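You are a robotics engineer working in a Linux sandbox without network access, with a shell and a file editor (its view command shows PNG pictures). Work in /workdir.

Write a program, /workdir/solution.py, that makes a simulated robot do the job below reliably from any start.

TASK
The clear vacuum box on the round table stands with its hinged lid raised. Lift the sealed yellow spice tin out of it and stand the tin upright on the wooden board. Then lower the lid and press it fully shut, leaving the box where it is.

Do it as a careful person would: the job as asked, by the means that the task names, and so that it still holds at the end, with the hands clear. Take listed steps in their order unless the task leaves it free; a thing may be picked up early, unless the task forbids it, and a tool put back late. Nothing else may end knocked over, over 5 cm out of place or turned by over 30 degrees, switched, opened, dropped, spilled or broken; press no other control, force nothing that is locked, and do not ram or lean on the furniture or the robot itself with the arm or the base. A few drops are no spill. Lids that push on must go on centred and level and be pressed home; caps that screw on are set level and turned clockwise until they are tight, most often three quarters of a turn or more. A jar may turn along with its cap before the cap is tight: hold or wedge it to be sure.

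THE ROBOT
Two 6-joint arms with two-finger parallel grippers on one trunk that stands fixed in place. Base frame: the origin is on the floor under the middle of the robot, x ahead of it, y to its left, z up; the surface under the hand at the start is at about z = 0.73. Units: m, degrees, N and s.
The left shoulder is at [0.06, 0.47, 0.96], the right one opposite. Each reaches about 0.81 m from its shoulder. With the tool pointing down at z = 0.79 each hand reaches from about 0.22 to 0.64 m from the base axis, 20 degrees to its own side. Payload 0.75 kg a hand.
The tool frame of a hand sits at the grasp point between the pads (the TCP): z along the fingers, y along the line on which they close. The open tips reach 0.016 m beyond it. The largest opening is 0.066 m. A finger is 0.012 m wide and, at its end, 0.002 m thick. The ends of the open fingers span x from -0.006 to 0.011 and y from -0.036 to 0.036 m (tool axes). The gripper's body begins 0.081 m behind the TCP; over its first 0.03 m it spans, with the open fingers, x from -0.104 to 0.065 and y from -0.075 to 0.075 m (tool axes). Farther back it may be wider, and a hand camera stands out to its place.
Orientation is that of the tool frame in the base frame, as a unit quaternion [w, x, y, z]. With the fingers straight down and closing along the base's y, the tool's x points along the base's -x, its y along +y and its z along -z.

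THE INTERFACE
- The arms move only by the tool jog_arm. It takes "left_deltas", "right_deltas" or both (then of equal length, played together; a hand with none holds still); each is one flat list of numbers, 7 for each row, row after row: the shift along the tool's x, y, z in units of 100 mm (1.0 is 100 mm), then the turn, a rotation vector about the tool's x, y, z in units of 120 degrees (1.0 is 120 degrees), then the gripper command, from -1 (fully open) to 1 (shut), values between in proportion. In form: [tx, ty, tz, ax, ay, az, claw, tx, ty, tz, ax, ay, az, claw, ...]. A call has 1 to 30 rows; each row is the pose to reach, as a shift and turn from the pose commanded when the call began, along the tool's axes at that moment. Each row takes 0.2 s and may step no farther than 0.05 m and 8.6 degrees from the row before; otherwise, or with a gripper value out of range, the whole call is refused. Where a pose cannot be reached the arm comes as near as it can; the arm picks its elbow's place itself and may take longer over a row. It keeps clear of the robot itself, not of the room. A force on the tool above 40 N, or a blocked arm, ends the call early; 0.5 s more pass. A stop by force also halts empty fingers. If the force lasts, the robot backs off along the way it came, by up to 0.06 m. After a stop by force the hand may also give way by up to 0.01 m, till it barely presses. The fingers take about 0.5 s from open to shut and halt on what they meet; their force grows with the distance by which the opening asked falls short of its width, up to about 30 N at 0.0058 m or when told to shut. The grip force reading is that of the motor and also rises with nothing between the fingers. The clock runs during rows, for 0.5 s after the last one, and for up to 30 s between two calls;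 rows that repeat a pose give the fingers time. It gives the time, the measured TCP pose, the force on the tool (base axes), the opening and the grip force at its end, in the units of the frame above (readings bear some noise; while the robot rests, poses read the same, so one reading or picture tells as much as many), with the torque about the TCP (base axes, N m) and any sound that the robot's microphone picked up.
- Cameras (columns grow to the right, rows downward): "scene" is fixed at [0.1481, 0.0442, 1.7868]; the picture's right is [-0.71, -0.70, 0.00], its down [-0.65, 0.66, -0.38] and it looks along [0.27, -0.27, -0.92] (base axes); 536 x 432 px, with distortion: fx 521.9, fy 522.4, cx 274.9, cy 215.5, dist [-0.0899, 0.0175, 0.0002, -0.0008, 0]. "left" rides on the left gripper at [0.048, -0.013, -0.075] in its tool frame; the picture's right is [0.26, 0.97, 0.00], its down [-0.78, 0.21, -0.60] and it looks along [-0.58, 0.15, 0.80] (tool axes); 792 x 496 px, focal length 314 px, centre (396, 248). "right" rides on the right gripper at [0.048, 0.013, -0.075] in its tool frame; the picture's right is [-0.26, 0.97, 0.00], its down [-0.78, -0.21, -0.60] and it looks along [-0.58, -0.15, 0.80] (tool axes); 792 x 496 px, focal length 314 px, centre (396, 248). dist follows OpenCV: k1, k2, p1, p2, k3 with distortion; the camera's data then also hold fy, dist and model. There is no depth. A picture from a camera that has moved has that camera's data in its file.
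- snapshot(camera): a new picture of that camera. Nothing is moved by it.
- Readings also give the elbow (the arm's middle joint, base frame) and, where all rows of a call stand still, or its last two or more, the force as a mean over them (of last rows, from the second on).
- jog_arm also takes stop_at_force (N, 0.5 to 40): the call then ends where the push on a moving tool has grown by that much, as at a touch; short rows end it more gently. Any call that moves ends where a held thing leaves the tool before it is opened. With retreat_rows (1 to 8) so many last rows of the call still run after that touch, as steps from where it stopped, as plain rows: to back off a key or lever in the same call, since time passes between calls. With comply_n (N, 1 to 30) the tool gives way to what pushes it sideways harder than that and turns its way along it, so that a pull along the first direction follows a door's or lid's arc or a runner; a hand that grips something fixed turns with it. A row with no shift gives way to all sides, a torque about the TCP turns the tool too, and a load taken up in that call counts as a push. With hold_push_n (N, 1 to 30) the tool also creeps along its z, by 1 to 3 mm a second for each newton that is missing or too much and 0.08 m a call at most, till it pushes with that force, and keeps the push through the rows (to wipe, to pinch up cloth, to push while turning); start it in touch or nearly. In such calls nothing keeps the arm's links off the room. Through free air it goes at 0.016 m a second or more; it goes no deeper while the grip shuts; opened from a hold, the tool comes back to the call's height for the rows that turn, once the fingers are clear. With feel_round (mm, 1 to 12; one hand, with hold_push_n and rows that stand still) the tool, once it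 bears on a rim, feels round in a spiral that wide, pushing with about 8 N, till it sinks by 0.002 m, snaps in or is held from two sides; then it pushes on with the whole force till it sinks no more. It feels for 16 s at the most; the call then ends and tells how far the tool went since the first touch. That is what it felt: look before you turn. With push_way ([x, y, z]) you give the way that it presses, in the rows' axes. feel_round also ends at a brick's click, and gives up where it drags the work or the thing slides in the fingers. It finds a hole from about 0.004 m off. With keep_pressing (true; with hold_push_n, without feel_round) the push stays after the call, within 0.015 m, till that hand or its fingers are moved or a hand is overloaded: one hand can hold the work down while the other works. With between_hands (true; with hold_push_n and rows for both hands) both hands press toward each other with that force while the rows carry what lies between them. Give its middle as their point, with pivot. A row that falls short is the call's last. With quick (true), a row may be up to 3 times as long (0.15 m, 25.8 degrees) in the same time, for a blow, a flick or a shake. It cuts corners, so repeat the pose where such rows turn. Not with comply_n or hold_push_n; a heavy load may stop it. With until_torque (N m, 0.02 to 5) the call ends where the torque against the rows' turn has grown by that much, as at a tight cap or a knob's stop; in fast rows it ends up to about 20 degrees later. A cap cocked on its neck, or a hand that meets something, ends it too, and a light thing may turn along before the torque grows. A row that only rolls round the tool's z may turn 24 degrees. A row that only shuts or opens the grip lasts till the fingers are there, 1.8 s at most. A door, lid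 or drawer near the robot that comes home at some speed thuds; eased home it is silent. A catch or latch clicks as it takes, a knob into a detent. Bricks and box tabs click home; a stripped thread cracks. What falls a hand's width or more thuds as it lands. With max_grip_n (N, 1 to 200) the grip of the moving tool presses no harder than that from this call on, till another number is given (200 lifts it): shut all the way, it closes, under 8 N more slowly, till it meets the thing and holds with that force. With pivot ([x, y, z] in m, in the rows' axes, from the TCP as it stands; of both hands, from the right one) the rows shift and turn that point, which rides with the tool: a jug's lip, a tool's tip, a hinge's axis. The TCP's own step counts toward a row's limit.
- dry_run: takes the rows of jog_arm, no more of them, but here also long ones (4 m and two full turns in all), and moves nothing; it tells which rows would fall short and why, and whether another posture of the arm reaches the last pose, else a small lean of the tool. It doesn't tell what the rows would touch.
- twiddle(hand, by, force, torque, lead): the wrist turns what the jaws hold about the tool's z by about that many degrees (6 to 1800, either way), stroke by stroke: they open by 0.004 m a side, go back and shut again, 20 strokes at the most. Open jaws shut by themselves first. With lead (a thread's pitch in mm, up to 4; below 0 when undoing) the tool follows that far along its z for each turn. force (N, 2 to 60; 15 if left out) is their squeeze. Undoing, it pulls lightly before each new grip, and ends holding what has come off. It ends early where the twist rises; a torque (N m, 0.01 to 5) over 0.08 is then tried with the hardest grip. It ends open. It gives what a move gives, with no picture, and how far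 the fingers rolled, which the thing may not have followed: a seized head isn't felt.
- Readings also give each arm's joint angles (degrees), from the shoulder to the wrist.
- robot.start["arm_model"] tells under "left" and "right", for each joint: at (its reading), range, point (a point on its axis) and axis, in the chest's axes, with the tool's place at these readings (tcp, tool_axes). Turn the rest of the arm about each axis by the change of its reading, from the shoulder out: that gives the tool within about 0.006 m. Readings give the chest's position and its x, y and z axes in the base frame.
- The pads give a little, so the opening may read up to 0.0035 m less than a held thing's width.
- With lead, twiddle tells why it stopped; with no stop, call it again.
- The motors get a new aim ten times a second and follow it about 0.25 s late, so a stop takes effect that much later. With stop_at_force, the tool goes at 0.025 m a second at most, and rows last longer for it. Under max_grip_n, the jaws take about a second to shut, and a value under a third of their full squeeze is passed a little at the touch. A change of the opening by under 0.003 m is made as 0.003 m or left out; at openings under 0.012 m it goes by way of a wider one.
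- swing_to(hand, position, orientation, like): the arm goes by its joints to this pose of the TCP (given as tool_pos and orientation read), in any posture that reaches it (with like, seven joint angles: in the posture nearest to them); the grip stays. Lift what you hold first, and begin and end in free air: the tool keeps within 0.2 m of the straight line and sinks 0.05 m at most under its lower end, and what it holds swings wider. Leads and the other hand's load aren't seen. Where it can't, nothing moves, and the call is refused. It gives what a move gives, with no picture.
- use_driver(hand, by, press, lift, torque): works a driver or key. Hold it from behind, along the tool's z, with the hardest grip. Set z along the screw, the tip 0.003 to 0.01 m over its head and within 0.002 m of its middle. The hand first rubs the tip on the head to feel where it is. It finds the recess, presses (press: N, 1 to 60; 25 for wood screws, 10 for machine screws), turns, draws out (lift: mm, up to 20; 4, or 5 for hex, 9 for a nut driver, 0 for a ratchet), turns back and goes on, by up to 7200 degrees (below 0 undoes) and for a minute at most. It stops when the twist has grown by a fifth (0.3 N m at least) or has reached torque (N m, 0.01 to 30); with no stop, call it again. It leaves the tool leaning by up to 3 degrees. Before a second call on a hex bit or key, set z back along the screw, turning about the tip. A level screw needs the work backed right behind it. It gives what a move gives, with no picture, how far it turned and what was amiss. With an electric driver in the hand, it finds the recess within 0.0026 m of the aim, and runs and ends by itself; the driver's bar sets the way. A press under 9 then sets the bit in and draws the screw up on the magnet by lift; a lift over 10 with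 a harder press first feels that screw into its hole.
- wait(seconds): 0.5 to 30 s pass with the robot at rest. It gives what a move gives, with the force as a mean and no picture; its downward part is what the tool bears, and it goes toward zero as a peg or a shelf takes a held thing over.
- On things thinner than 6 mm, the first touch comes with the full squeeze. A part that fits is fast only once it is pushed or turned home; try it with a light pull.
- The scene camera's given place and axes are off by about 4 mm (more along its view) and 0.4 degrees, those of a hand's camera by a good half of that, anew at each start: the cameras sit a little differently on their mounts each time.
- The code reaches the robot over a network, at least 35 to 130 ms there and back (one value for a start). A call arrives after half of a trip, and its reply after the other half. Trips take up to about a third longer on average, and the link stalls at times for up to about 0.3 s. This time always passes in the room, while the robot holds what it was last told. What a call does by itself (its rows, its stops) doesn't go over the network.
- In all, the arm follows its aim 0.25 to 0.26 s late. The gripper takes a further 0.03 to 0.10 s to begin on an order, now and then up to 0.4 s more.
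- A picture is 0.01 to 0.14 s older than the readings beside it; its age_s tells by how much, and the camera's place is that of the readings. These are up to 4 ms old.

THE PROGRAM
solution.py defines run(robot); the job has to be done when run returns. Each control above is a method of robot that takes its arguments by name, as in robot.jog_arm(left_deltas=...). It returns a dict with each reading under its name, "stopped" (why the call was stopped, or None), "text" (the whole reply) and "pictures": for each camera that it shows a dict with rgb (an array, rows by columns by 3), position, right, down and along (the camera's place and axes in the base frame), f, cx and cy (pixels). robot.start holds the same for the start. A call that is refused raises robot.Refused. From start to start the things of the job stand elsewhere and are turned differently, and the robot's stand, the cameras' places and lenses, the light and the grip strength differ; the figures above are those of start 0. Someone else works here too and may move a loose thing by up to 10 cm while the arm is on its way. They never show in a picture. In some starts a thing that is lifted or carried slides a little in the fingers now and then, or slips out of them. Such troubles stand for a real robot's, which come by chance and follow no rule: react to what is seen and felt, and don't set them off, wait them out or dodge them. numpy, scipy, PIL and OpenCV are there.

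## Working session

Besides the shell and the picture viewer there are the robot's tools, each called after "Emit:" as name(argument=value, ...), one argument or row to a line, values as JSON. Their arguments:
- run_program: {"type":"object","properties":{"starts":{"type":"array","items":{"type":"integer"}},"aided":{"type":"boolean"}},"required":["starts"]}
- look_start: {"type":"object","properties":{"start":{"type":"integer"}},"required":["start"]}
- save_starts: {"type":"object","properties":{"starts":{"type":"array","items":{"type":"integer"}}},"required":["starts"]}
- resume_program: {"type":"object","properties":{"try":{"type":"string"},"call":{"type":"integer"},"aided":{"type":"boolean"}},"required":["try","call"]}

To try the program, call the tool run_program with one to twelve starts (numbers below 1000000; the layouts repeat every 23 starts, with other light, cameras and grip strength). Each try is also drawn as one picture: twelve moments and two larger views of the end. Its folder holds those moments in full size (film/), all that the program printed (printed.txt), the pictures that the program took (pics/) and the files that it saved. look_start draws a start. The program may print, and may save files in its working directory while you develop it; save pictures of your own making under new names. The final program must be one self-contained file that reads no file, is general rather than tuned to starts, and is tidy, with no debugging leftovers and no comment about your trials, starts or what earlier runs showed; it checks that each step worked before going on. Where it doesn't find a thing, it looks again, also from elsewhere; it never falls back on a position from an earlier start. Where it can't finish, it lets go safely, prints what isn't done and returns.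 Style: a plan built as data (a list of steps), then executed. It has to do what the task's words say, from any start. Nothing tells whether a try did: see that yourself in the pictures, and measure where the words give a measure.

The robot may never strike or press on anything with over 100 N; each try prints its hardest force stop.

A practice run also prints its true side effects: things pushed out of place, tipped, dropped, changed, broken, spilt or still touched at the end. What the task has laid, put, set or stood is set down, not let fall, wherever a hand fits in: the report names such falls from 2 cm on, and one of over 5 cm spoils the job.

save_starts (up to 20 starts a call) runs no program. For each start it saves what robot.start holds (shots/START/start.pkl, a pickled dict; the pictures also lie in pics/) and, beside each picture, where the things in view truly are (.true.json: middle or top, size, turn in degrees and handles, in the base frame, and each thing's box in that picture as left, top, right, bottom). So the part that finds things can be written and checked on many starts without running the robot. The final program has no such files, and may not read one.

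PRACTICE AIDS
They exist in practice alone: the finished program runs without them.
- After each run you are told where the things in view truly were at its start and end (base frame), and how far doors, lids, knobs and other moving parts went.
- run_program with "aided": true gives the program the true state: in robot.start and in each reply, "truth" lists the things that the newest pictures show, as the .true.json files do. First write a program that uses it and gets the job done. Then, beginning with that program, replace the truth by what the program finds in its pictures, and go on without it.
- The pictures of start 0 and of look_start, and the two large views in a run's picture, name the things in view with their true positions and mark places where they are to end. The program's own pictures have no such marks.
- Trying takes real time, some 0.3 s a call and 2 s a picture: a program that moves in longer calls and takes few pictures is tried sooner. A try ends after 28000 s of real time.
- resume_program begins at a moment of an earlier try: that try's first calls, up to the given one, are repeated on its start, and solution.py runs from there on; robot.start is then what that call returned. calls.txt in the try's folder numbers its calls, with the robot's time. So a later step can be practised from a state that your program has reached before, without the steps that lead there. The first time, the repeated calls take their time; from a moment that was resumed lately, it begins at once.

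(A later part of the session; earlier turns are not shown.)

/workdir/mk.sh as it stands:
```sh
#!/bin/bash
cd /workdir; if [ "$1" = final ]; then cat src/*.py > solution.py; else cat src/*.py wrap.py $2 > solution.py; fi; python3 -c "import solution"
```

```bash
cd /workdir && cat src/d_plan.py
```

```text
# ---------------------------------------------------------------- planning

PAD = (0.003, 0, 0.004)             # the middle of the pads
TIP = np.array([0.004, 0, 0.016])   # the end of the shut fingers
NARROW = 0.06                       # an opening for tight places
LOOK, HOVER, LIFT = 0.15, 0.065, 0.095
EXTRA_MOVE = 0.25                   # the cost of handling the tin once more
COST_LIMIT, HOPELESS = 6.0, 12.0


def posture_costs(arm, postures, clearance_of):
    """Cost of each run of postures (stations first): close shaves, strained joints, and earlier mishaps."""
    slack = arm.slack(postures).min(0)
    usable = (slack > 0) & (np.abs(np.diff(postures, axis=0)).max((0, -1), initial=0) < 50)
    clearance, postures = clearance_of(usable), postures[:, usable]
    stretch = np.exp((arm.LOW[2] - postures[..., 2].min(0)) / 10)
    mishaps = sum(np.exp(-(norm(postures - posture).min(0) / 20) ** 2) for posture in arm.shunned)
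    costs = np.full(slack.shape, np.inf)
    costs[usable] = np.exp(-np.maximum(clearance, -0.05) / 0.005) + 200 * np.maximum(-clearance, 0) \
        + 0.25 * np.exp(-slack[usable] / 4) + 0.3 * stretch + 0.3 * mishaps
    return costs


def wrist_costs(postures):
    return 0.0001 * np.abs(postures[..., 3:]).sum(-1)


@dataclass(frozen=True)
class Grip:
    """Where the fingers go on the tin, and what that costs in safety."""
    cost: float
    depth: float            # below the cap
    lean: float = 0         # sideways, against the tin's axis
    pad: tuple = PAD        # the point of the tool that goes on the tin's axis
    opening: float = FULL_OPENING
    aside: tuple = (0, 0, 0)    # or that far beside it

    def point(self, tin, axes):
        """Where the TCP is when a hand with these axes has the tin in this grip."""
        return tin.middle + (tin.HEIGHT / 2 - self.depth) * tin.axis + self.aside - axes @ self.pad


def firm_grips(tin):
    """Grips to carry the tin by, as it rests; the safest come first."""
    if tin.tilt < 30:
        grips = [Grip(cost + 0.012 * abs(lean), depth, lean) for lean in (0, 8, -8, 16, -16)
                 for depth, cost in ((0.03, 0), (0.022, 0.03), (0.012, 0.14), (0.003, 0.35))]
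    else:
        grips = [Grip(cost + extra, depth, 0, (0.003, 0, z), opening)
                 for z, opening, extra in ((0.006, FULL_OPENING, 0), (0.012, NARROW, 0.15))
                 for depth, cost in ((0.03, 0), (0.04, 0.03), (0.02, 0.05), (0.05, 0.1), (0.012, 0.2), (0.058, 0.25))]
    return sorted(grips, key=lambda grip: grip.cost)


def light_grips(tin):
    """Grips with the very ends of the fingers, good enough to draw the tin away from the tub's walls."""
    ends = ((0.004, 0.014, 0), (0.004, 0.02, 0.15), (0.012, 0.012, 0.1), (-0.004, 0.012, 0.1),
            (0.004, 0.025, 0.6), (0.014, 0.019, 0.6), (-0.006, 0.019, 0.6))
    depths = (0.014,) if tin.tilt < 30 else (0.035, 0.014, 0.056)
    grips = [Grip(cost + 0.01 * abs(lean), depth, lean, (x, 0, z), NARROW)
             for (x, z, cost), depth, lean in product(ends, depths, (0, 12, -12))]
    return sorted(grips, key=lambda grip: grip.cost)


def rolling_grips(way):
    """Shut fingertips on the shoulder of the lying tin, to roll it that way."""
    aside = tuple(Tin.RADIUS * (0.91 * UP - 0.42 * way))
    return [Grip(cost + 0.002 * abs(lean), depth, lean, tuple(TIP), 0, aside)
            for depth, cost in ((0.035, 0), (0.02, 0.15), (0.05, 0.15)) for lean in (0, 25, -25, 50, -50)]


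@dataclass
class Transfer:
    """One arm takes the tin from `start`, with that grip and those tool axes, and leaves it as `goal`."""
    arm: Arm
    grip: Grip
    axes: np.ndarray
    start: Tin
    goal: Tin
    cost: float


class TinPlanner:
    """Finds ways to take and leave the tin. A hold is the tool's axes in the tin's frame."""

    def __init__(self, arms, box, board):
        self.arms, self.box, self.board = arms, box, board
        self.blocks = [TABLE, PLATFORM, board.block(), *box.solids().values()]
        self.tables = {}

    @staticmethod
    @cache
    def holds(lean):
        """All holds with that lean, by tilt, roll and spin."""
        tilt, roll, spin = np.meshgrid(np.arange(0, 181, 4), [0, 180], np.arange(0, 360, 5), indexing="ij")
        return tool_axes(spin, tilt, roll, lean)

    def settled(self, tin):
        """The tin set right by what must hold: it rests on its support and, in the tub, between the walls."""
        box, middle = self.box, tin.middle
        support = Board.HEIGHT * (self.board.inset(middle) > 0)
        if box.holds(middle):
            support, level = Box.FLOOR, box.axes[:, :2]
            play = Box.HALF_INSIDE - tin.extent(level)
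            middle = box.foot + level @ np.clip((middle - box.foot) @ level, -play, play)
        return replace(tin, middle=np.r_[middle[:2], TABLE_Z + support + tin.extent(UP)])

    def lift_of(self, tin):
        """The shift that lifts the tin clear of the tub's rim, and away from the lid."""
        if not self.box.holds(tin.middle):
            return 0.08 * UP
        along, across, _ = (tin.middle - self.box.foot) @ self.box.axes
        return self.box.axes @ [min(-0.012 - along, 0), -0.15 * across, LIFT]

    def lookout(self):
        """The arm and the posture that give the steepest clear view into the tub."""
        axes, options = self.holds(0).reshape(-1, 3, 3), []
        for arm in self.arms:
            postures = arm.joints(self.box.foot + 0.05 * UP - LOOK * axes[..., 2], axes)
            gaps = arm.clearance(postures, hand_spheres(FULL_OPENING), self.blocks) - 0.025
            costs = posture_costs(arm, postures[None], gaps.__getitem__) + 1 + axes[..., 2, 2] + wrist_costs(postures)
            options.append((-costs.min(), arm, postures[costs.argmin()]))
        return best(options)[1:]

    def hold_costs(self, arm, grip, tin, holds):
        """Cost of taking or leaving the tin with each of the holds."""
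        near = [block for block in self.blocks if block.distance(tin.middle) < 0.35]
        axes = tin.axes @ holds
        point = grip.point(tin, axes)
        hand = hand_spheres(grip.opening)
        tips = np.r_[hand[:16], hand_spheres(min(grip.opening, 2 * tin.RADIUS))[:16]]   # before and after they shut
        room = np.where((axes[..., 2, 2] < -0.3) & (arm.slack(arm.joints(point, axes)) > 0), 1.0, -1.0)
        room[room > 0] = gap(point[room > 0, None] + tips[:, :3] @ transposed(axes[room > 0]), tips[:, 3], near)
        fit = room > -0.003
        axes, point, back = axes[fit], point[fit], -axes[fit][..., 2]
        stations = (point + LOOK * back, point + HOVER * back, point, point + self.lift_of(tin))
        postures = np.array([arm.joints(station, axes) for station in stations])

        def clearance_of(usable):
            coming = arm.clearance(postures[:2, usable], hand_spheres(FULL_OPENING), near) - [[0.012], [0.003]]
            there = arm.clearance(postures[2:, usable], hand, near) - [[0], [0.003]]
            return np.min([*coming, *there, room[fit][usable]], 0)

        costs = np.full(fit.shape, np.inf)
        costs[fit] = posture_costs(arm, postures, clearance_of) + 0.12 * (1 - back[:, 2]) + wrist_costs(postures[2])
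        return costs

    def table(self, arm, grip, tin):
        """The costs of all holds."""
        if (arm, grip, tin) not in self.tables:
            self.tables[arm, grip, tin] = np.float32(self.hold_costs(arm, grip, tin, self.holds(grip.lean)))
        return self.tables[arm, grip, tin]

    def transfer(self, tin, grips, goals, limit):
        """The cheapest transfer of the tin to one of the (goal, extra cost) pairs, or None."""
        cheapest = None
        for grip, arm, (goal, extra) in product(grips, self.arms, goals):
            if grip.cost + extra >= limit or norm(goal.middle - arm.shoulder) > 0.81:
                continue
            costs = self.table(arm, grip, tin) + grip.cost + extra
            if costs.min() < limit:
                leaving = self.table(arm, grip, goal)
                costs = costs + (leaving / 2 if self.box.holds(goal.middle) else leaving.min(-1, keepdims=True))
            if costs.min() < limit:
                limit, hold = costs.min(), self.holds(grip.lean).reshape(-1, 3, 3)[costs.argmin()]
                cheapest = Transfer(arm, grip, tin.axes @ hold, tin, goal, limit)
        return cheapest

    def nudges(self, tin):
        """Ways to shift the tin within the tub: the grips for it, where the hand leads it, and where it ends."""
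        lying, box = 30 < tin.tilt < 150, self.box
        for side, length in product((1, -1) if lying else (), (0.012, 0.025, 0.04, 0.055)):
            # A rolling tin goes half as far as the finger, and a long way takes more than one go.
            way = side * np.cross(tin.axis, UP) / norm(tin.axis[:2])
            led, end = (replace(tin, middle=tin.middle + far * way) for far in (min(2 * length, 0.05), length))
            if norm(self.settled(end).middle - end.middle) < 0.003:
                yield rolling_grips(way), led, end
        middle = np.r_[box.foot[:2], tin.middle[2]]
        places = ((middle + tin.middle) / 2, middle, middle + 0.015 * box.axes[:, 0])
        for place, angle in product(places, (0, 30, -30, 60, -60) if lying else (0,)):
            end = self.settled(Tin(place, turn("z", angle) @ tin.axes))
            yield light_grips(tin), end, end

    def goals(self, spots, lying):
        """Places for the tin, with extra costs: on the board, or on a free spot from where it can go on."""
        along = turn("z", self.board.heading)[:, 0]
        final = [(Tin.resting(self.board.foot + Board.HEIGHT * UP + offset * along), 3 * abs(offset))
                 for offset in (0, 0.035, -0.035)]
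        attitudes, stopovers = [(0, 0)] + [(heading, 90) for heading in range(0, 360, 45) if lying], []
        for spot, (heading, tilt) in product(spots, attitudes):
            stopover = Tin.resting(spot, heading, tilt)
            onward = self.transfer(stopover, firm_grips(stopover)[:1], final, 0.6)
            extra = EXTRA_MOVE + (onward.cost if onward else 0.6)
            stopovers.append((stopover, extra))
            stopovers += [(Tin.resting(spot, heading, aslant), extra + 0.4) for aslant in (65, 115) if tilt]
        return final + sorted(stopovers, key=lambda goal: goal[1])

    def next_transfer(self, tin, spots):
        """Take the tin to the best of its goals or, if the tub's walls leave too little room, away from those.

        Returns None if there is no safe way.
        """
        tin, goals = self.settled(tin), self.goals(spots, tin.tilt > 30)
        chosen = self.transfer(tin, firm_grips(tin), goals, COST_LIMIT)
        limit = (chosen.cost if chosen else HOPELESS) - EXTRA_MOVE
        for grips, led, end in self.nudges(tin) if self.box.holds(tin.middle) else ():
            onward = self.transfer(end, firm_grips(end), goals, limit - EXTRA_MOVE)
            nudge = onward and self.transfer(tin, grips, [(led, 0)], min(limit - onward.cost, COST_LIMIT))
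            if nudge:
                chosen, limit = nudge, nudge.cost + onward.cost
        return chosen

    def put(self, arm, grip, hold, goal):
        """Cost and tool axes of the best way to leave the held tin as the goal."""
        holds = turn("z", np.arange(0, 360, 3)) @ hold
        travel = norm(rotation_vector(goal.axes @ holds @ arm.axes.T))
        costs = self.hold_costs(arm, grip, goal, holds) + 0.0005 * travel
        return costs.min(), goal.axes @ holds[costs.argmin()]


TAB = (-0.157, 0, -0.002)                                   # places on the lid's outer face, in its frame
LID_SPOTS = (TAB, (-0.136, 0.055, 0), (-0.136, -0.065, 0))
AJAR = 25


@dataclass
class LidPush:
    """One arm's way to turn the lid down to an angle, with its shut fingertips on a spot of it."""
    arm: Arm
    axes: np.ndarray
    spot: tuple
    angle: float

    def touching(self, box, angle):
        """Where the TCP is when the fingertips touch the spot, with the lid at that angle."""
        hinge, lid_axes = replace(box, lid_angle=angle).lid_frame()
        return hinge + lid_axes @ self.spot - self.axes @ TIP

    def lookout(self, box):
        """Where the TCP is when the hand's camera has the box in full view."""
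        return box.foot + box.axes @ [0.01, 0, 0.09] - self.axes @ [-0.04, 0, 0.21]

    def way_in(self, box):
        """Over the lid's edge, and down behind it."""
        behind = self.touching(box, box.lid_angle) + 0.035 * box.lid_frame()[1][:, 2]
        return [behind + 0.055 * np.sin(np.radians(box.lid_angle)) * UP, behind]

    def costs(self, box, others):
        """Cost of the push for each of its stacked tool axes."""
        arm, spheres = self.arm, hand_spheres(0)
        angles = np.linspace(box.lid_angle, self.angle, 4)
        stations = [self.lookout(box), *self.way_in(box), *(self.touching(box, angle) for angle in angles)]
        postures = np.array([arm.joints(station, self.axes) for station in [*stations, stations[-1] - 0.015 * UP]])

        def clearance_of(which):
            usable = postures[:, which]
            gaps = [arm.clearance(usable[0], hand_spheres(FULL_OPENING), box.parts().values()) - 0.015,
                    arm.clearance(usable[1:3], spheres, box.parts().values()).min(0),
                    arm.clearance(usable, spheres, [PLATFORM, *others]).min(0) - 0.01]
            for angle, posture in zip(angles, usable[3:]):
                parts = replace(box, lid_angle=angle).parts()
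                gaps.append(arm.clearance(posture, spheres, [parts["pump"], parts["key"], parts["gauge"]]))
                gaps.append(arm.clearance(posture, spheres[spheres[:, 2] < -0.03], [parts["lid"], parts["tab"]]) + 0.005)
            return np.min(gaps, 0)

        hooking = np.maximum(self.axes[..., 2] @ box.lid_frame()[1][:, 2], 0)
        return posture_costs(arm, postures, clearance_of) + 0.6 * (1 + self.axes[..., 2, 2]) + 0.3 * hooking ** 2 \
            + wrist_costs(postures[3]) + 0.2 * abs(self.spot[1])


def plan_lid_push(arms, box, spots, angle, others):
    heading, tilt, roll = np.meshgrid(np.arange(0, 360, 10), np.arange(0, 61, 5), np.arange(0, 360, 30))
    axes = tool_axes(heading.ravel(), tilt.ravel(), roll.ravel())
    options = []
    for arm, spot in product(arms, spots):
        costs = LidPush(arm, axes, spot, angle).costs(box, others)
        options.append((costs.min(), LidPush(arm, axes[costs.argmin()], spot, angle)))
    cost, push = min(options, key=lambda option: option[0])
    if cost > COST_LIMIT / 2:
        raise Trouble("no arm can get at the lid")
    return push


def plan_route(arm, target, spheres, blocks):
    """Postures from here to the target posture that keep clear, directly or by one detour."""
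    def legs(via):
        share = np.linspace(0, 1, 16)[1:, None]
        via = via[..., None, :]
        return np.concatenate([arm.now + share * (via - arm.now), via + share * (target - via)], -2)

    wanted = min(0.03, arm.clearance(np.array([arm.now, target]), spheres, blocks).min() - 0.003)
    middle = (arm.now + target) / 2
    if arm.clearance(legs(middle), spheres, blocks).min() >= wanted:
        return legs(middle)
    random = np.random.default_rng(0)
    share, reach = random.uniform(0, 1, (2, 500, 1))
    vias = arm.now + share * (target - arm.now) + reach * random.normal(0, [14, 20, 20, 10, 15, 10], (500, 6))
    routes = legs(vias[arm.slack(vias) > 0])
    shortfall = np.maximum(wanted - arm.clearance(routes, spheres, blocks).min(-1), 0)
    length = norm(np.diff(arm.pose(routes)[0], axis=1)).sum(-1) + 0.001 * norm(np.diff(routes, axis=1)).sum(-1)
    best = np.argmin(length + 100 * shortfall)
    if shortfall[best] > 0.012:
        raise Trouble(f"no clear way for the {arm.hand} arm")
    return routes[best]
```

```bash
cd /workdir && head -c 29000 src/e_job.py
```

```text
# ---------------------------------------------------------------- the steps

@dataclass
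class Held:
    """The tin in a hand."""
    arm: Arm
    grip: Grip
    hold: np.ndarray

    def tin(self):
        tin = Tin(np.zeros(3), self.arm.axes @ self.hold.T)
        return replace(tin, middle=self.arm.position - self.grip.point(tin, self.arm.axes))


class Job:
    """What is known of the things, and the steps that act on them. A step that fails raises Trouble."""

    def __init__(self, robot):
        self.robot = robot
        self.arms = [Arm(robot, hand) for hand in HANDS]
        self.box = self.board = self.tin = self.held = self.table_view = None
        self.surveyed = self.tin_seen = self.tin_placed = self.lid_latched = False

    def planner(self):
        return TinPlanner(self.arms, self.box, self.board)

    def free_spots(self):
        """Bare places on the table where the tin can wait: between box and board, or a little behind."""
        between = self.board.foot - self.box.foot
        behind = np.cross(between, UP) / norm(between)
        behind *= np.sign(behind @ self.box.foot)
        spots = [self.box.foot + share * between + depth * behind
                 for share in np.arange(0.3, 1, 0.05) for depth in np.arange(0, 0.15, 0.02)]
        view, chosen = self.table_view, []
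        bare = np.float32(norm(np.moveaxis(view.tints[:2], 0, -1)) < 0.2)
        for spot in sorted(spots, key=lambda spot: norm(spot[:2] - [0.33, 0])):
            if (min(block.distance(spot + 0.03 * UP) for block in self.box.parts().values()) > 0.09
                    and self.board.inset(spot) < -0.05 and all(norm(spot - other) > 0.06 for other in chosen)
                    and view.sample(bare, view.project(spot + shifts(0.035, 0.005))).mean() > 0.95):
                chosen.append(spot)
        return chosen[:3]

    # Moving about

    def travel(self, arm, posture):
        arm.withdraw()
        spheres, blocks = hand_spheres(arm.opening), [UNSEEN, PLATFORM]
        if self.box:
            blocks = [replace(TABLE, origin=0.02 * UP), PLATFORM, *self.box.solids().values()]
        if self.held and self.held.arm is arm:
            load = (self.held.tin().rims(0.008) - arm.position) @ arm.axes
            spheres = np.r_[spheres, np.c_[load, np.full(len(load), 0.01)]]
        elif self.tin:
            blocks.append(self.tin.block())
        arm.follow(plan_route(arm, posture, spheres, blocks))

    def park(self, arm):
        if np.abs(arm.now - arm.parked).max() > 5:
            self.travel(arm, arm.parked)

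    # Looking

    def views(self):
        """Views of the table: the scene camera's, then those of each hand from near and from farther out."""
        yield self.table_view
        yield scene_view(self.robot, self.arms)
        for arm, other in (self.arms, self.arms[::-1]):
            self.park(other)
            arm.open()
            for x, tilt in ((0.27, -10), (0.42, 15)):
                self.travel(arm, arm.joints(np.array([x, -0.12 * arm.side, 1.07]), tool_axes(0, tilt)))
                yield hand_view(arm)

    def search(self, finder, least):
        """What the finder finds in the first view that shows it well enough, or None."""
        return next((thing for rating, thing in map(finder, self.views()) if rating > least), None)

    def survey(self):
        """Find the box and the board, and the tin unless it is in the tub."""
        for arm in self.arms:
            arm.forget_shift()
        self.table_view = scene_view(self.robot, self.arms)
        lid_angles = {0, AJAR, 90, self.box.lid_angle} if self.box else {90}
        box = self.search(lambda view: find_box(view, lid_angles), 0.45)
        if not box:
            raise Trouble("the box is not to be seen")
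        self.box = box
        self.lid_latched &= box.lid_angle < AJAR
        tin = self.tin and self.search(lambda view: search_tin(view, box, self.tin.middle), 0.62)
        if self.tin_placed and not tin:
            raise Trouble("the tin is not to be seen")
        self.tin_seen = bool(tin) and not box.holds(tin.middle)
        self.tin = tin if self.tin_seen else Tin.resting(box.foot + Box.FLOOR * UP)
        self.board = self.search(lambda view: find_board(view.without(self.tin)), 0.38)
        if not self.board:
            raise Trouble("the board is not to be seen")
        inset = self.board.inset(self.tin.middle)
        self.tin_placed = self.tin.tilt < 25 and inset > Tin.RADIUS - (0.012 if self.tin_placed else 0.006)
        self.surveyed = True

    def blame(self, arm, message):
        """Give up a posture that did not work out, and have everything looked at anew."""
        arm.shunned.append(arm.now)
        self.surveyed = False
        raise Trouble(message)

    def register(self, arm, view):
        """Correct the view and the arm's readings by how the box appears."""
        rating, motion = register(view, self.box, arm.position, POSE_DOUBT)
        if rating < 0.42:
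            self.blame(arm, "the box is not seen where it was")
        view.move(motion)
        arm.correct(motion)

    def sight_tin(self, arm, view):
        """Bring the tin's place up to date, also if it was moved or has fallen."""
        rating, tin = follow_tin(view, self.tin, 0.012)
        spot = self.box.foot if self.box.holds(self.tin.middle) else self.tin.middle
        rating, tin = best([(rating + 0.02, tin), find_tin(view, spot, 0.06)])
        if rating < 0.55:
            self.blame(arm, "the tin is not seen where it was")
        self.tin, self.tin_seen = tin, True

    def look_from(self, arm, posture):
        self.travel(arm, posture)
        arm.open()
        view = hand_view(arm)
        if self.box.holds(self.tin.middle):
            self.register(arm, view)
        self.sight_tin(arm, view)

    # The tin

    def station(self, transfer, distance):
        """The pose that far back along the fingers from the grip, on the tin as it was last seen."""
        axes = swing(transfer.start.axis, self.tin.axis) @ transfer.axes
        return transfer.grip.point(self.tin, axes) - distance * axes[:, 2], axes

    def miss(self, transfer, distance):
        """The way to that station, in the tool's axes."""
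        return (self.station(transfer, distance)[0] - transfer.arm.position) @ transfer.arm.axes

    def check_plan(self, transfer, play):
        """A tin that has moved by more than that play must still suit the planned grip."""
        planner = self.planner()
        tin = planner.settled(self.tin)
        hold = tin.axes.T @ self.station(transfer, 0)[1]
        cost = planner.hold_costs(transfer.arm, transfer.grip, tin, hold[None])[0]
        moved = norm(tin.middle - transfer.start.middle) > play
        if tin.axis @ transfer.start.axis < 0.9 or moved and cost > 1.2 * transfer.cost + 0.2:
            raise Trouble("the tin is not as it was planned for")

    def look_at_tin(self, transfer):
        self.look_from(transfer.arm, transfer.arm.joints(*self.station(transfer, LOOK)))
        self.check_plan(transfer, 0.003)

    def line_up(self, transfer, distance, opening):
        """Go in along the fingers to that distance, and correct till they point at the tin."""
        arm = transfer.arm
        arm.open(opening)
        arm.way_out = (distance - HOVER - 0.015) * transfer.axes[:, 2]
        for tolerance in (0.002, 0.0025, 0.003, 0.004):
            arm.glide(*self.station(transfer, distance), 0.002)
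            self.sight_tin(arm, hand_view(arm))
            self.check_plan(transfer, 0.008)
            if norm(self.miss(transfer, distance) * [0.5, 1, 0.5]) < tolerance:
                return
        self.blame(arm, "the fingers do not line up with the tin")

    def close_in(self, transfer):
        """Feel the way in, till the tin is between the fingers. A dim look through the tub's wall is not heeded."""
        arm = transfer.arm
        arm.way_out = -(HOVER + 0.015) * transfer.axes[:, 2]
        for _ in range(2):
            blocked = arm.creep(*self.station(transfer, 0), arm.axes[:, 2], 0.008)
            rating, tin = follow_tin(hand_view(arm), self.tin, 0.012)
            if rating > 0.6 + 8 * norm(tin.middle - self.tin.middle):
                self.tin = tin
            if blocked or norm(self.miss(transfer, 0)) < 0.003:
                break
        if norm(self.miss(transfer, 0)) > 0.008:
            self.blame(arm, "the fingers do not get round the tin")

    def roll(self, transfer):
        """Set the shut fingertips on the lying tin, lightly, and lead it along the tub's floor."""
        arm, way = transfer.arm, transfer.goal.middle - transfer.start.middle
        arm.set_grip(SHUT)
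        arm.glide(*self.station(transfer, 0.02), 0.002)
        arm.way_out, self.surveyed = -(HOVER + 0.015) * transfer.axes[:, 2], False
        position, axes = self.station(transfer, 0)
        arm.creep(position - 0.004 * UP, axes, axes[:, 2], 0.006)
        arm.follow(arm.line(position - 0.003 * UP + way, axes), 0.005, free=False)
        arm.way_out = self.planner().lift_of(transfer.goal)

    def grip(self, transfer):
        arm = transfer.arm
        arm.set_grip(SHUT)
        self.held = Held(arm, transfer.grip, self.tin.axes.T @ arm.axes)
        self.tin_placed = False
        self.check_hold()
        arm.way_out = self.planner().lift_of(self.tin)

    def holding(self):
        """Whether the fingers are as far apart as the tin is wide."""
        return self.held and abs(self.held.arm.opening - 2 * Tin.RADIUS + 0.002) < 0.006

    def check_hold(self):
        if not self.holding():
            raise Trouble("the tin is not in the fingers")

    def lift(self, arm):
        arm.withdraw()
        self.check_hold()

    def draw(self, arm, goal):
        """Raise the tin a little and bring it over its goal in the tub."""
        tin = self.held.tin()
        axes = swing(tin.axis, goal.axis) @ arm.axes
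        end = self.held.grip.point(replace(goal, middle=np.r_[goal.middle[:2], tin.middle[2]]), axes)
        for position, axes in ((arm.position + 0.1 * (end - arm.position), arm.axes), (end, axes)):
            arm.glide(position + 0.01 * UP, axes)
            self.check_hold()
        arm.way_out = self.planner().lift_of(goal)

    def carry(self, arm, goal):
        """Bring the tin to a little over its goal."""
        cost, axes = self.planner().put(arm, self.held.grip, self.held.hold, goal)
        if cost > COST_LIMIT:
            raise Trouble("the tin's place is out of reach")
        self.travel(arm, arm.joints(self.held.grip.point(goal, axes) + 0.08 * UP, axes))
        self.check_hold()

    def check_board(self):
        """Take note if the board is plainly no longer where it was."""
        view = scene_view(self.robot, self.arms).without(self.held.tin())
        rating, board = find_board(view)
        if rating > max(0.3, 2 * rate_board(view, self.board)) and 0.025 < norm(board.foot - self.board.foot) < 0.15:
            self.board = board
            raise Trouble("the board has moved")

    def descend(self, arm, goal):
        """Bring the tin to just over its goal."""
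        arm.glide(arm.position + goal.middle - self.held.tin().middle + 0.024 * UP, arm.axes, 0.003)
        arm.way_out = 0.05 * UP
        self.check_hold()

    def lower(self, arm):
        """Go down in small steps till the tin bears the arm."""
        depth = self.held.tin().rims()[:, 2].min() - TABLE_Z + 0.025
        if not arm.creep(arm.position - depth * UP, arm.axes, -UP, 0.004):
            raise Trouble("the tin meets nothing to stand on")
        self.check_hold()

    def release(self, arm, goal):
        """Open the fingers and draw them back; the survey that follows checks how the tin rests."""
        held, self.held, self.surveyed = self.held, None, False
        self.tin = replace(goal, middle=held.tin().middle)
        arm.way_out = -HOVER * arm.axes[:, 2]
        arm.open(held.grip.opening)
        arm.withdraw()

    def recover(self):
        """After trouble: if the tin has left the fingers, open them and have it looked for."""
        if self.held and not self.holding():
            held, self.held, self.surveyed = self.held, None, False
            self.tin = held.tin()
            held.arm.way_out = max(TABLE_Z + 0.16 - held.arm.position[2], 0.01) * UP
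            held.arm.open(held.grip.opening)

    # The lid

    def sight_lid(self, push):
        arm, expected = push.arm, self.box.lid_angle
        self.travel(arm, arm.joints(push.lookout(self.box), push.axes))
        arm.open()
        view = hand_view(arm)
        box = self.box
        self.box = replace(box, lid_angle=read_lid(view, box, arm.position))
        self.register(arm, view)
        if abs(self.box.lid_angle - expected) > 12:
            raise Trouble("the lid is not as it was planned for")

    def push_lid(self, push):
        """Get the shut fingertips behind the lid and lead it down along its arc, but not yet onto its catch."""
        arm, axes = push.arm, push.axes
        arm.set_grip(SHUT)
        over, behind = push.way_in(self.box)
        self.travel(arm, arm.joints(over, axes))
        arm.way_out, arm.heard_click = 0.05 * UP, False
        arm.glide(behind, axes, 0.003)
        last = max(push.angle, 6)
        arc = [push.touching(self.box, angle) for angle in np.linspace(max(self.box.lid_angle, last), last, 16)]
        self.box = replace(self.box, lid_angle=last)
        arm.follow(arm.joints(np.array(arc), axes), 0.01, free=False)

    def press_lid(self, push):
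        """Press ever harder till the catch clicks."""
        arm, home = push.arm, push.touching(self.box, 0)
        for depth in np.arange(-0.008, 0.056, 0.004):
            try:
                arm.press(home - depth * UP, push.axes)
            except Stopped:
                break
            if arm.heard_click:
                break
        self.box = replace(self.box, lid_angle=0)
        self.lid_latched, self.surveyed = arm.heard_click, False
        if not self.lid_latched:
            self.blame(arm, "the lid's catch has not clicked")


# ---------------------------------------------------------------- the plan

MOST_PLANS = 70


def parking(job, but=None):
    return [(f"park the {arm.hand} arm", job.park, arm) for arm in job.arms if arm is not but]


def putting(job, arm, goal):
    if job.box.holds(goal.middle):
        plan = [("draw the tin away from the tub's walls", job.draw, arm, goal)]
    else:
        plan = [("lift the tin", job.lift, arm),
                ("carry the tin", job.carry, arm, goal),
                ("check the board", job.check_board),
                ("bring the tin down", job.descend, arm, goal)]
    return plan + [("set the tin down", job.lower, arm), ("let go of the tin", job.release, arm, goal)]


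def tub_plan(job):
    arm, posture = job.planner().lookout()
    return parking(job, but=arm) + [("look into the tub", job.look_from, arm, posture)]


def tin_plan(job):
    transfer = job.planner().next_transfer(job.tin, job.free_spots())
    if not transfer:
        job.surveyed = False
        raise Trouble("no arm can get a safe grip on the tin")
    plan = parking(job, but=transfer.arm) + [("look at the tin", job.look_at_tin, transfer),
                                             ("hover over the tin", job.line_up, transfer, HOVER, FULL_OPENING)]
    if not transfer.grip.opening:
        return plan + [("roll the tin away from the tub's wall", job.roll, transfer)]
    return plan + [("line up with the tin", job.line_up, transfer, 0.035, transfer.grip.opening),
                   ("close in on the tin", job.close_in, transfer),
                   ("grip the tin", job.grip, transfer),
                   *putting(job, transfer.arm, transfer.goal)]


def held_plan(job):
    """Put the held tin on the board or, if that is out of reach, on a free spot."""
    planner, held = job.planner(), job.held
    _, goal = best((-planner.put(held.arm, held.grip, held.hold, goal)[0] - extra, goal)
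                   for goal, extra in planner.goals(job.free_spots(), lying=True))
    return putting(job, held.arm, goal)


def lid_plan(job):
    plan, box, others = [], job.box, [job.tin.block()]
    if box.lid_angle > AJAR + 15:
        push = plan_lid_push(job.arms, box, LID_SPOTS, AJAR, others)
        plan += parking(job, but=push.arm)
        plan += [("look at the lid", job.sight_lid, push), ("swing the lid down", job.push_lid, push)]
        box = replace(box, lid_angle=AJAR)
    push = plan_lid_push(job.arms, box, [TAB], 0, others)
    plan += parking(job, but=push.arm)
    return plan + [("look at the lid", job.sight_lid, push),
                   ("lower the lid", job.push_lid, push),
                   ("press the lid home", job.press_lid, push)]


def build_plan(job):
    """The next steps, as far as they can be planned from what is known: (name, action, arguments...)."""
    if job.held:
        return held_plan(job)
    if not job.surveyed:
        return parking(job) + [("survey the table", job.survey)]
    if not job.tin_seen:
        return tub_plan(job)
    if not job.tin_placed:
        return tin_plan(job)
    if not job.lid_latched:
        return lid_plan(job)
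    return []


def wind_up_plan(job):
    """Leave things safe when the job cannot be finished."""
    plan = []
    if job.held:
        plan += [("set the tin down", job.lower, job.held.arm),
                 ("let go of the tin", job.release, job.held.arm, job.held.tin())]
    return plan + parking(job)


def execute(plan):
    for name, action, *arguments in plan:
        try:
            action(*arguments)
        except Trouble as trouble:
            raise Trouble(f"{name}: {trouble}") from trouble


def run(robot):
    job = Job(robot)
    for arm in job.arms:
        arm.anchor()
    for _ in range(MOST_PLANS):
        try:
            job.recover()
            plan = build_plan(job)
            if not plan:
                print("The tin stands on the board and the lid is shut.")
                return
            execute(plan)
        except (Trouble, robot.Refused) as trouble:
            print(f"Planning anew after: {trouble}")
    for step in wind_up_plan(job):
        try:
            execute([step])
        except (Trouble, robot.Refused) as trouble:
            print(f"Could not {trouble}")
    for done, what in ((job.tin_placed, "the tin does not stand on the board"), (job.lid_latched, "the lid is not shut")):
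        if not done:
            print(f"Not done: {what}.")
```

```bash
cd /workdir && cat wrap.py lg.sh x_drop.py ed.py show.py; ./mk.sh dev
```

```text
# ======== development wrapper
import pickle, time as _time, traceback
np.set_printoptions(precision=4,suppress=True,linewidth=200)
import builtins as _b
_TXT=[]
def print(*a):
    line=' '.join(str(x) for x in a); _TXT.append(line)
    if not line.startswith((' ','STEP')): _b.print(line)
_LOG=[]; _S={'step':'start','truth':{},'n':0}
def _mm(x): return np.round(np.asarray(x)*1000,1).tolist()
def _truth(r):
    if r.get('truth'):
        for t in r['truth']: _S['truth'][t['name']]=t
_send=Arm.send
def send(self,aims):
    try: _send(self,aims)
    except Stopped as e:
        print('   STOPPED',e); raise
    finally:
        r=self.reply; h=[l for l in r['text'].split('\n') if l.startswith('heard')]
        print(f"    t={r['clock']:.1f} {self.hand} at {_mm(self.position)} F {self.force.round().tolist()} o {self.opening*1000:.1f} g {r[self.hand+'_gripper_force']} slack {self.slack(self.now):.0f}",*h)
Arm.send=send
_press=Arm.press
def press(self,p,a):
    _press(self,p,a); print(f'      lag {_mm(self.position-p)}')
Arm.press=press
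_hv=hand_view
def hand_view(arm):
    v=_hv(arm); r=_S['snap']; _truth(r); _S['n']+=1; job=_S['job']
    _LOG.append(dict(n=_S['n'],step=_S['step'],cam=arm.hand,pic=r['pictures'][arm.hand],truth=r.get('truth'),pose=(arm.position-arm.shift,arm.twist.T@arm.axes),opening=arm.opening,shift=arm.shift,twist=arm.twist,mount=arm.mount_error,
        box=job.box and dict(job.box.__dict__),board=job.board and dict(job.board.__dict__),tin=(job.held.tin() if job.held else job.tin) and dict((job.held.tin() if job.held else job.tin).__dict__),held=bool(job.held)))
    t=[t for t in r.get('truth') or [] if t['name']=='spice tin']
    print(f"   view {_S['n']} mount {arm.mount_rating:.2f} {_mm(arm.mount_error)}",*[(x['centre'],x['tilt']) for x in t]); return v
_sv=scene_view
def scene_view(robot,arms):
    v=_sv(robot,arms); r=_S['snap']; _truth(r); _S['n']+=1
    _LOG.append(dict(n=_S['n'],step=_S['step'],cam='scene',pic=r['pictures']['scene'],truth=r.get('truth'),open=v.open>.5))
    t=[t for t in r.get('truth') or [] if t['name']=='spice tin']
    print(f"   scene {_S['n']}",*[(x['centre'],x['tilt']) for x in t]); return v
def _wrap(name,fmt):
    f=globals()[name]
    def g(*a,**k):
        t=_time.time(); r=f(*a,**k); print(f'   {name}:',fmt(r,*a),f'({_time.time()-t:.1f}s)'); return r
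    globals()[name]=g
def _thing(r,*a):
    x=r[1]
    if x is None: return 'none'
    if isinstance(x,Tin): return f'{r[0]:.2f} {_mm(x.middle)} {x.axes[:,2].round(2).tolist()}'
    return f'{r[0]:.2f} {_mm(x.foot[:2])} {x.heading:.1f}'
for _n in ('find_box','find_board','search_tin'):
    if _n in globals(): _wrap(_n,_thing)
_wrap('register',lambda r,v,b,p,d:f'{b.lid_angle} {r[0]:.2f} shift {_mm(r[1].point(p)-p)} turn {rotation_vector(r[1].axes).round(1).tolist()}')
_wrap('read_lid',lambda r,*a:f"{r} true {_S['truth'].get('vacuum box lid',{}).get('now')}")
def _d(A):
    z=A[:,2]; return f"hd {(np.degrees(np.arctan2(z[1],z[0]))-_S['job'].box.heading+180)%360-180:.0f} tilt {np.degrees(np.arccos(-z[2])):.0f} lean {np.degrees(np.arcsin(A[2,1])):.0f} xz {A[2,0]:.2f}"
_tr=TinPlanner.next_transfer
def next_transfer(self,tin,spots):
    t=_time.time(); print(f'   planning for tin in box frame {_mm((tin.middle-self.box.foot)@self.box.axes)} axis {(tin.axis@self.box.axes).round(2)}, {len(spots)} spots'); x=_tr(self,tin,spots)
    print('   transfer',x and (x.arm.hand,x.grip.depth,x.grip.pad[::2],x.grip.opening,round(float(x.cost),2),_d(x.axes),_mm(x.goal.middle),(x.goal.axis@self.box.axes).round(1).tolist()),f'({_time.time()-t:.1f}s)'); return x
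TinPlanner.next_transfer=next_transfer
_bs=best
_st=Job.sight_tin
def sight_tin(self,arm,view):
    global best
    top=[]
    def spy(r,c=None):
        x=_bs(r,c); top.append(x); return x
    best=spy
    try: _st(self,arm,view)
    finally:
        best=_bs; print('   tin',_thing(top[-1]))
Job.sight_tin=sight_tin
_ft=follow_tin
def follow_tin(view,tin,reach):
    r=_ft(view,tin,reach)
    if _S['step'].startswith('close'): print('   follow',_thing(r))
    return r
_wrap('rate_board',lambda r,*a:f'{r:.2f}') if 0 else None
_wrap('plan_lid_push',lambda r,*a:f'{r.arm.hand} {r.spot} {_d(r.axes)}')
_wrap('plan_route',lambda r,arm,*a:f'{norm(np.diff(arm.pose(r)[0],axis=0)).sum():.2f} m, joints {np.abs(np.diff(r,axis=0)).sum(0).round()}, z {arm.pose(r)[0][:,2].min():.3f}..{arm.pose(r)[0][:,2].max():.3f}')
_miss=Job.miss
def miss(self,t,d):
    m=_miss(self,t,d); print(f'      miss at {d}: {_mm(m)}'); return m
Job.miss=miss
_execute=execute
def execute(plan):
    for s in plan:
        _S['step']=s[0]; print('STEP',s[0]); _execute([s])
_init=Job.__init__
def init(self,robot): _init(self,robot); _S['job']=self
Job.__init__=init
_run=run
def run(robot):
    class P:
        def __getattr__(s,k): return getattr(robot,k)
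        def snapshot(s,camera): _S['snap']=robot.snapshot(camera=camera); return _S['snap']
    try: _run(P())
    except Exception: print(traceback.format_exc())
    open('log.txt','w').write('\n'.join(_TXT)+'\n')
    pickle.dump(_LOG,open('data.pkl','wb'))
#!/bin/bash
cut -c1-200 /workdir/runs/$1/log.txt | grep -v '^    t=\|lag\|plan_route\|STEP park' | sed 's/mount [^(]*//; s/; the commanded.*//'

# ======== development only: topple the tin once
_lift=Job.lift
def lift(self,arm):
    _lift(self,arm)
    if _S.get('dropped'): return
    _S['dropped']=True
    rng=np.random.default_rng(int(abs(self.box.foot[0])*1e6))
    h=self.held; P=self.planner()
    if WHERE=='tub': spot=self.box.foot+self.box.axes@[-0.012,rng.uniform(-.025,.025),0]; z=.73+.076+.045
    else: spot=self.box.foot+rng.uniform(.55,.7)*(self.board.foot-self.box.foot)+[.04,-.02,0]; z=.73+.06
    opts=[]
    for hd in range(0,360,15):
        for sp in range(0,360,10):
            g=Tin(np.r_[spot[:2],z],turn('z',hd)@turn('y',TILT)@turn('z',sp)); ax=g.axes@h.hold; q=arm.joints(h.grip.point(g,ax),ax)
            if arm.slack(q)>8 and ax[2,2]<-.3 and arm.clearance(q,hand_spheres(.066),P.blocks)>.012: opts.append(q)
    q=opts[rng.integers(len(opts))]
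    self.travel(arm,q); arm.open(); self.robot.wait(seconds=1.5)
    raise Trouble('DEV drop')
Job.lift=lift
def sub(f,a,b):
    f='/workdir/src/'+{'a':'a_geo','b':'b_arm','c':'c_see','d':'d_plan','e':'e_job'}[f]+'.py'
    s=open(f).read(); assert s.count(a)==1,(f,a,s.count(a)); open(f,'w').write(s.replace(a,b))
def between(f,a,b,new):
    f='/workdir/src/'+{'a':'a_geo','b':'b_arm','c':'c_see','d':'d_plan','e':'e_job'}[f]+'.py'
    s=open(f).read(); assert s.count(a)==1,(a,s.count(a)); i=s.index(a); j=s.index(b,i); open(f,'w').write(s[:i]+new+s[j:])
exec(open('env.py').read())
def view_of(d):
    if d['cam']=='scene':
        v=View(d['pic']); v.open*=d.get('open',1); return v,None
    a=Replay(d['cam']); a.shift,a.twist,a.mount_error,a.mount_rating=d['shift'],d['twist'],d['mount'],2; a.put(d['pic'],d['pose'],d['opening'])
    return hand_view(a),a
def board_outline(b):
    c=b.block().corners()[[1,3,7,5]]; return np.concatenate([edge(p,q,.005) for p,q in zip(c,np.roll(c,-1,0))])
def runlog(r): return {d['n']:d for d in pickle.load(open(glob.glob(f'runs/{r}')[0]+'/data.pkl','rb'))}
if __name__=='__main__':
    D=runlog(sys.argv[1]); ims=[]
    for n in map(int,sys.argv[2:]):
        d=D[n]; v,a=view_of(d); o=[]
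        if d.get('box'): o=[silhouette(v,Box(**d['box']),.005),board_outline(Board(**d['board']))]
        if d.get('tin'): o.append(tin_outline(v,Tin(**d['tin']),.005))
        im=draw(d['pic'],v,o); cv2.putText(im,f"{n} {d['step']}",(5,20),0,.6,(255,255,255),2); ims.append(im)
    mont(ims,2 if len(ims)<5 else 3,scale=1 if len(ims)<5 else .7)
```

Emit:
run_program(
  starts=[200,201,202,203],
  aided=true,
)

```text
start 200: the program ran to its end; ended at 384 s after 172 calls; force stops 0; side effects: none; picture: runs/021_start200/film.png
truly, at the start (base frame, m): spice tin middle [0.42, 0.146, 0.771], turned -135.0 degrees; cheese board middle [0.315, -0.091, 0.736], turned 139.0 degrees; vacuum box lid middle [0.468, 0.098, 0.899], turned to 90.0 degrees (shut 0.0, open 90.0); vacuum box pump middle [0.529, 0.093, 0.887], slid to -0.0 (shut 0.0, open 0.028); vacuum box middle [0.402, 0.128, 0.767], turned -135.0 degrees
truly, at the end (base frame, m): spice tin middle [0.307, -0.09, 0.777], turned 117.0 degrees; cheese board middle [0.315, -0.091, 0.736], turned 139.0 degrees; vacuum box lid middle [0.419, 0.147, 0.814], turned to -0.0 degrees (shut 0.0, open 90.0)
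truly, parts that move: vacuum box lid turns from 0 (shut) to 90 (open) degrees: 90 at the start, -0 to 90 on the way, -0 at the end; vacuum box pump slides from 0 (shut) to 28 (open) mm: -0 at the start, -0 to -0 on the way, -0 at the end; vacuum box air key slides from 0 (shut) to 3 (open) mm: -0 at the start, -0 to -0 on the way, -0 at the end
Planning anew after: lift the tin: stopped in row 11 (left hand): the held thing left the tool; the commanded pose is now the measured one
Planning anew after: lift the tin: stopped in row 8 (right hand): the held thing left the tool; the commanded pose is now the measured one
The tin stands on the board and the lid is shut.

start 201: the program ran to its end; ended at 190 s after 90 calls; force stops 0; side effects: none; picture: runs/021_start201/film.png
truly, at the start (base frame, m): spice tin middle [0.556, 0.01, 0.771], turned -135.0 degrees; cheese board middle [0.398, -0.24, 0.736], turned 126.0 degrees; vacuum box lid middle [0.604, -0.037, 0.899], turned to 90.0 degrees (shut 0.0, open 90.0); vacuum box pump middle [0.665, -0.043, 0.887], slid to -0.0 (shut 0.0, open 0.028); vacuum box middle [0.538, -0.008, 0.767], turned -135.0 degrees
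truly, at the end (base frame, m): spice tin middle [0.396, -0.237, 0.777], turned -167.0 degrees; cheese board middle [0.398, -0.24, 0.736], turned 126.0 degrees; vacuum box lid middle [0.555, 0.011, 0.814], turned to -0.0 degrees (shut 0.0, open 90.0)
truly, parts that move: vacuum box lid turns from 0 (shut) to 90 (open) degrees: 90 at the start, -0 to 90 on the way, -0 at the end; vacuum box pump slides from 0 (shut) to 28 (open) mm: -0 at the start, -0 to -0 on the way, -0 at the end; vacuum box air key slides from 0 (shut) to 3 (open) mm: -0 at the start, -0 to -0 on the way, -0 at the end
Planning anew after: hover over the tin: the tin is not as it was planned for
The tin stands on the board and the lid is shut.

start 202: the program ran to its end; ended at 173 s after 78 calls; force stops 0; side effects: none; picture: runs/021_start202/film.png
truly, at the start (base frame, m): spice tin middle [0.422, 0.073, 0.771], turned -135.0 degrees; cheese board middle [0.257, -0.221, 0.736], turned -146.0 degrees; vacuum box lid middle [0.47, 0.026, 0.899], turned to 90.0 degrees (shut 0.0, open 90.0); vacuum box pump middle [0.531, 0.02, 0.887], slid to -0.0 (shut 0.0, open 0.028); vacuum box middle [0.404, 0.055, 0.767], turned -135.0 degrees
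truly, at the end (base frame, m): spice tin middle [0.257, -0.217, 0.777], turned -32.0 degrees; cheese board middle [0.257, -0.221, 0.736], turned -146.0 degrees; vacuum box lid middle [0.421, 0.074, 0.814], turned to -0.0 degrees (shut 0.0, open 90.0); folded glasses middle [0.422, -0.493, 0.751], turned -105.0 degrees
truly, parts that move: vacuum box lid turns from 0 (shut) to 90 (open) degrees: 90 at the start, -0 to 90 on the way, -0 at the end; vacuum box pump slides from 0 (shut) to 28 (open) mm: -0 at the start, -0 to -0 on the way, -0 at the end; vacuum box air key slides from 0 (shut) to 3 (open) mm: -0 at the start, -0 to -0 on the way, -0 at the end
The tin stands on the board and the lid is shut.

start 203: the program ran to its end; ended at 258 s after 116 calls; force stops 0; side effects: none; picture: runs/021_start203/film.png
truly, at the start (base frame, m): spice tin middle [0.523, 0.042, 0.771], turned -135.0 degrees; cheese board middle [0.312, -0.217, 0.736], turned 125.0 degrees; vacuum box lid middle [0.571, -0.005, 0.899], turned to 90.0 degrees (shut 0.0, open 90.0); vacuum box middle [0.506, 0.025, 0.767], turned -135.0 degrees; vacuum box pump middle [0.633, -0.01, 0.887], slid to -0.0 (shut 0.0, open 0.028)
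truly, at the end (base frame, m): spice tin middle [0.295, -0.193, 0.777], turned -161.0 degrees; cheese board middle [0.312, -0.217, 0.736], turned 125.0 degrees; vacuum box lid middle [0.523, 0.044, 0.814], turned to -0.0 degrees (shut 0.0, open 90.0)
truly, parts that move: vacuum box lid turns from 0 (shut) to 90 (open) degrees: 90 at the start, -0 to 90 on the way, -0 at the end; vacuum box pump slides from 0 (shut) to 28 (open) mm: -0 at the start, -0 to -0 on the way, -0 at the end; vacuum box air key slides from 0 (shut) to 3 (open) mm: -0 at the start, -0 to -0 on the way, -0 at the end
Planning anew after: hover over the tin: the tin is not as it was planned for
The tin stands on the board and the lid is shut.
```

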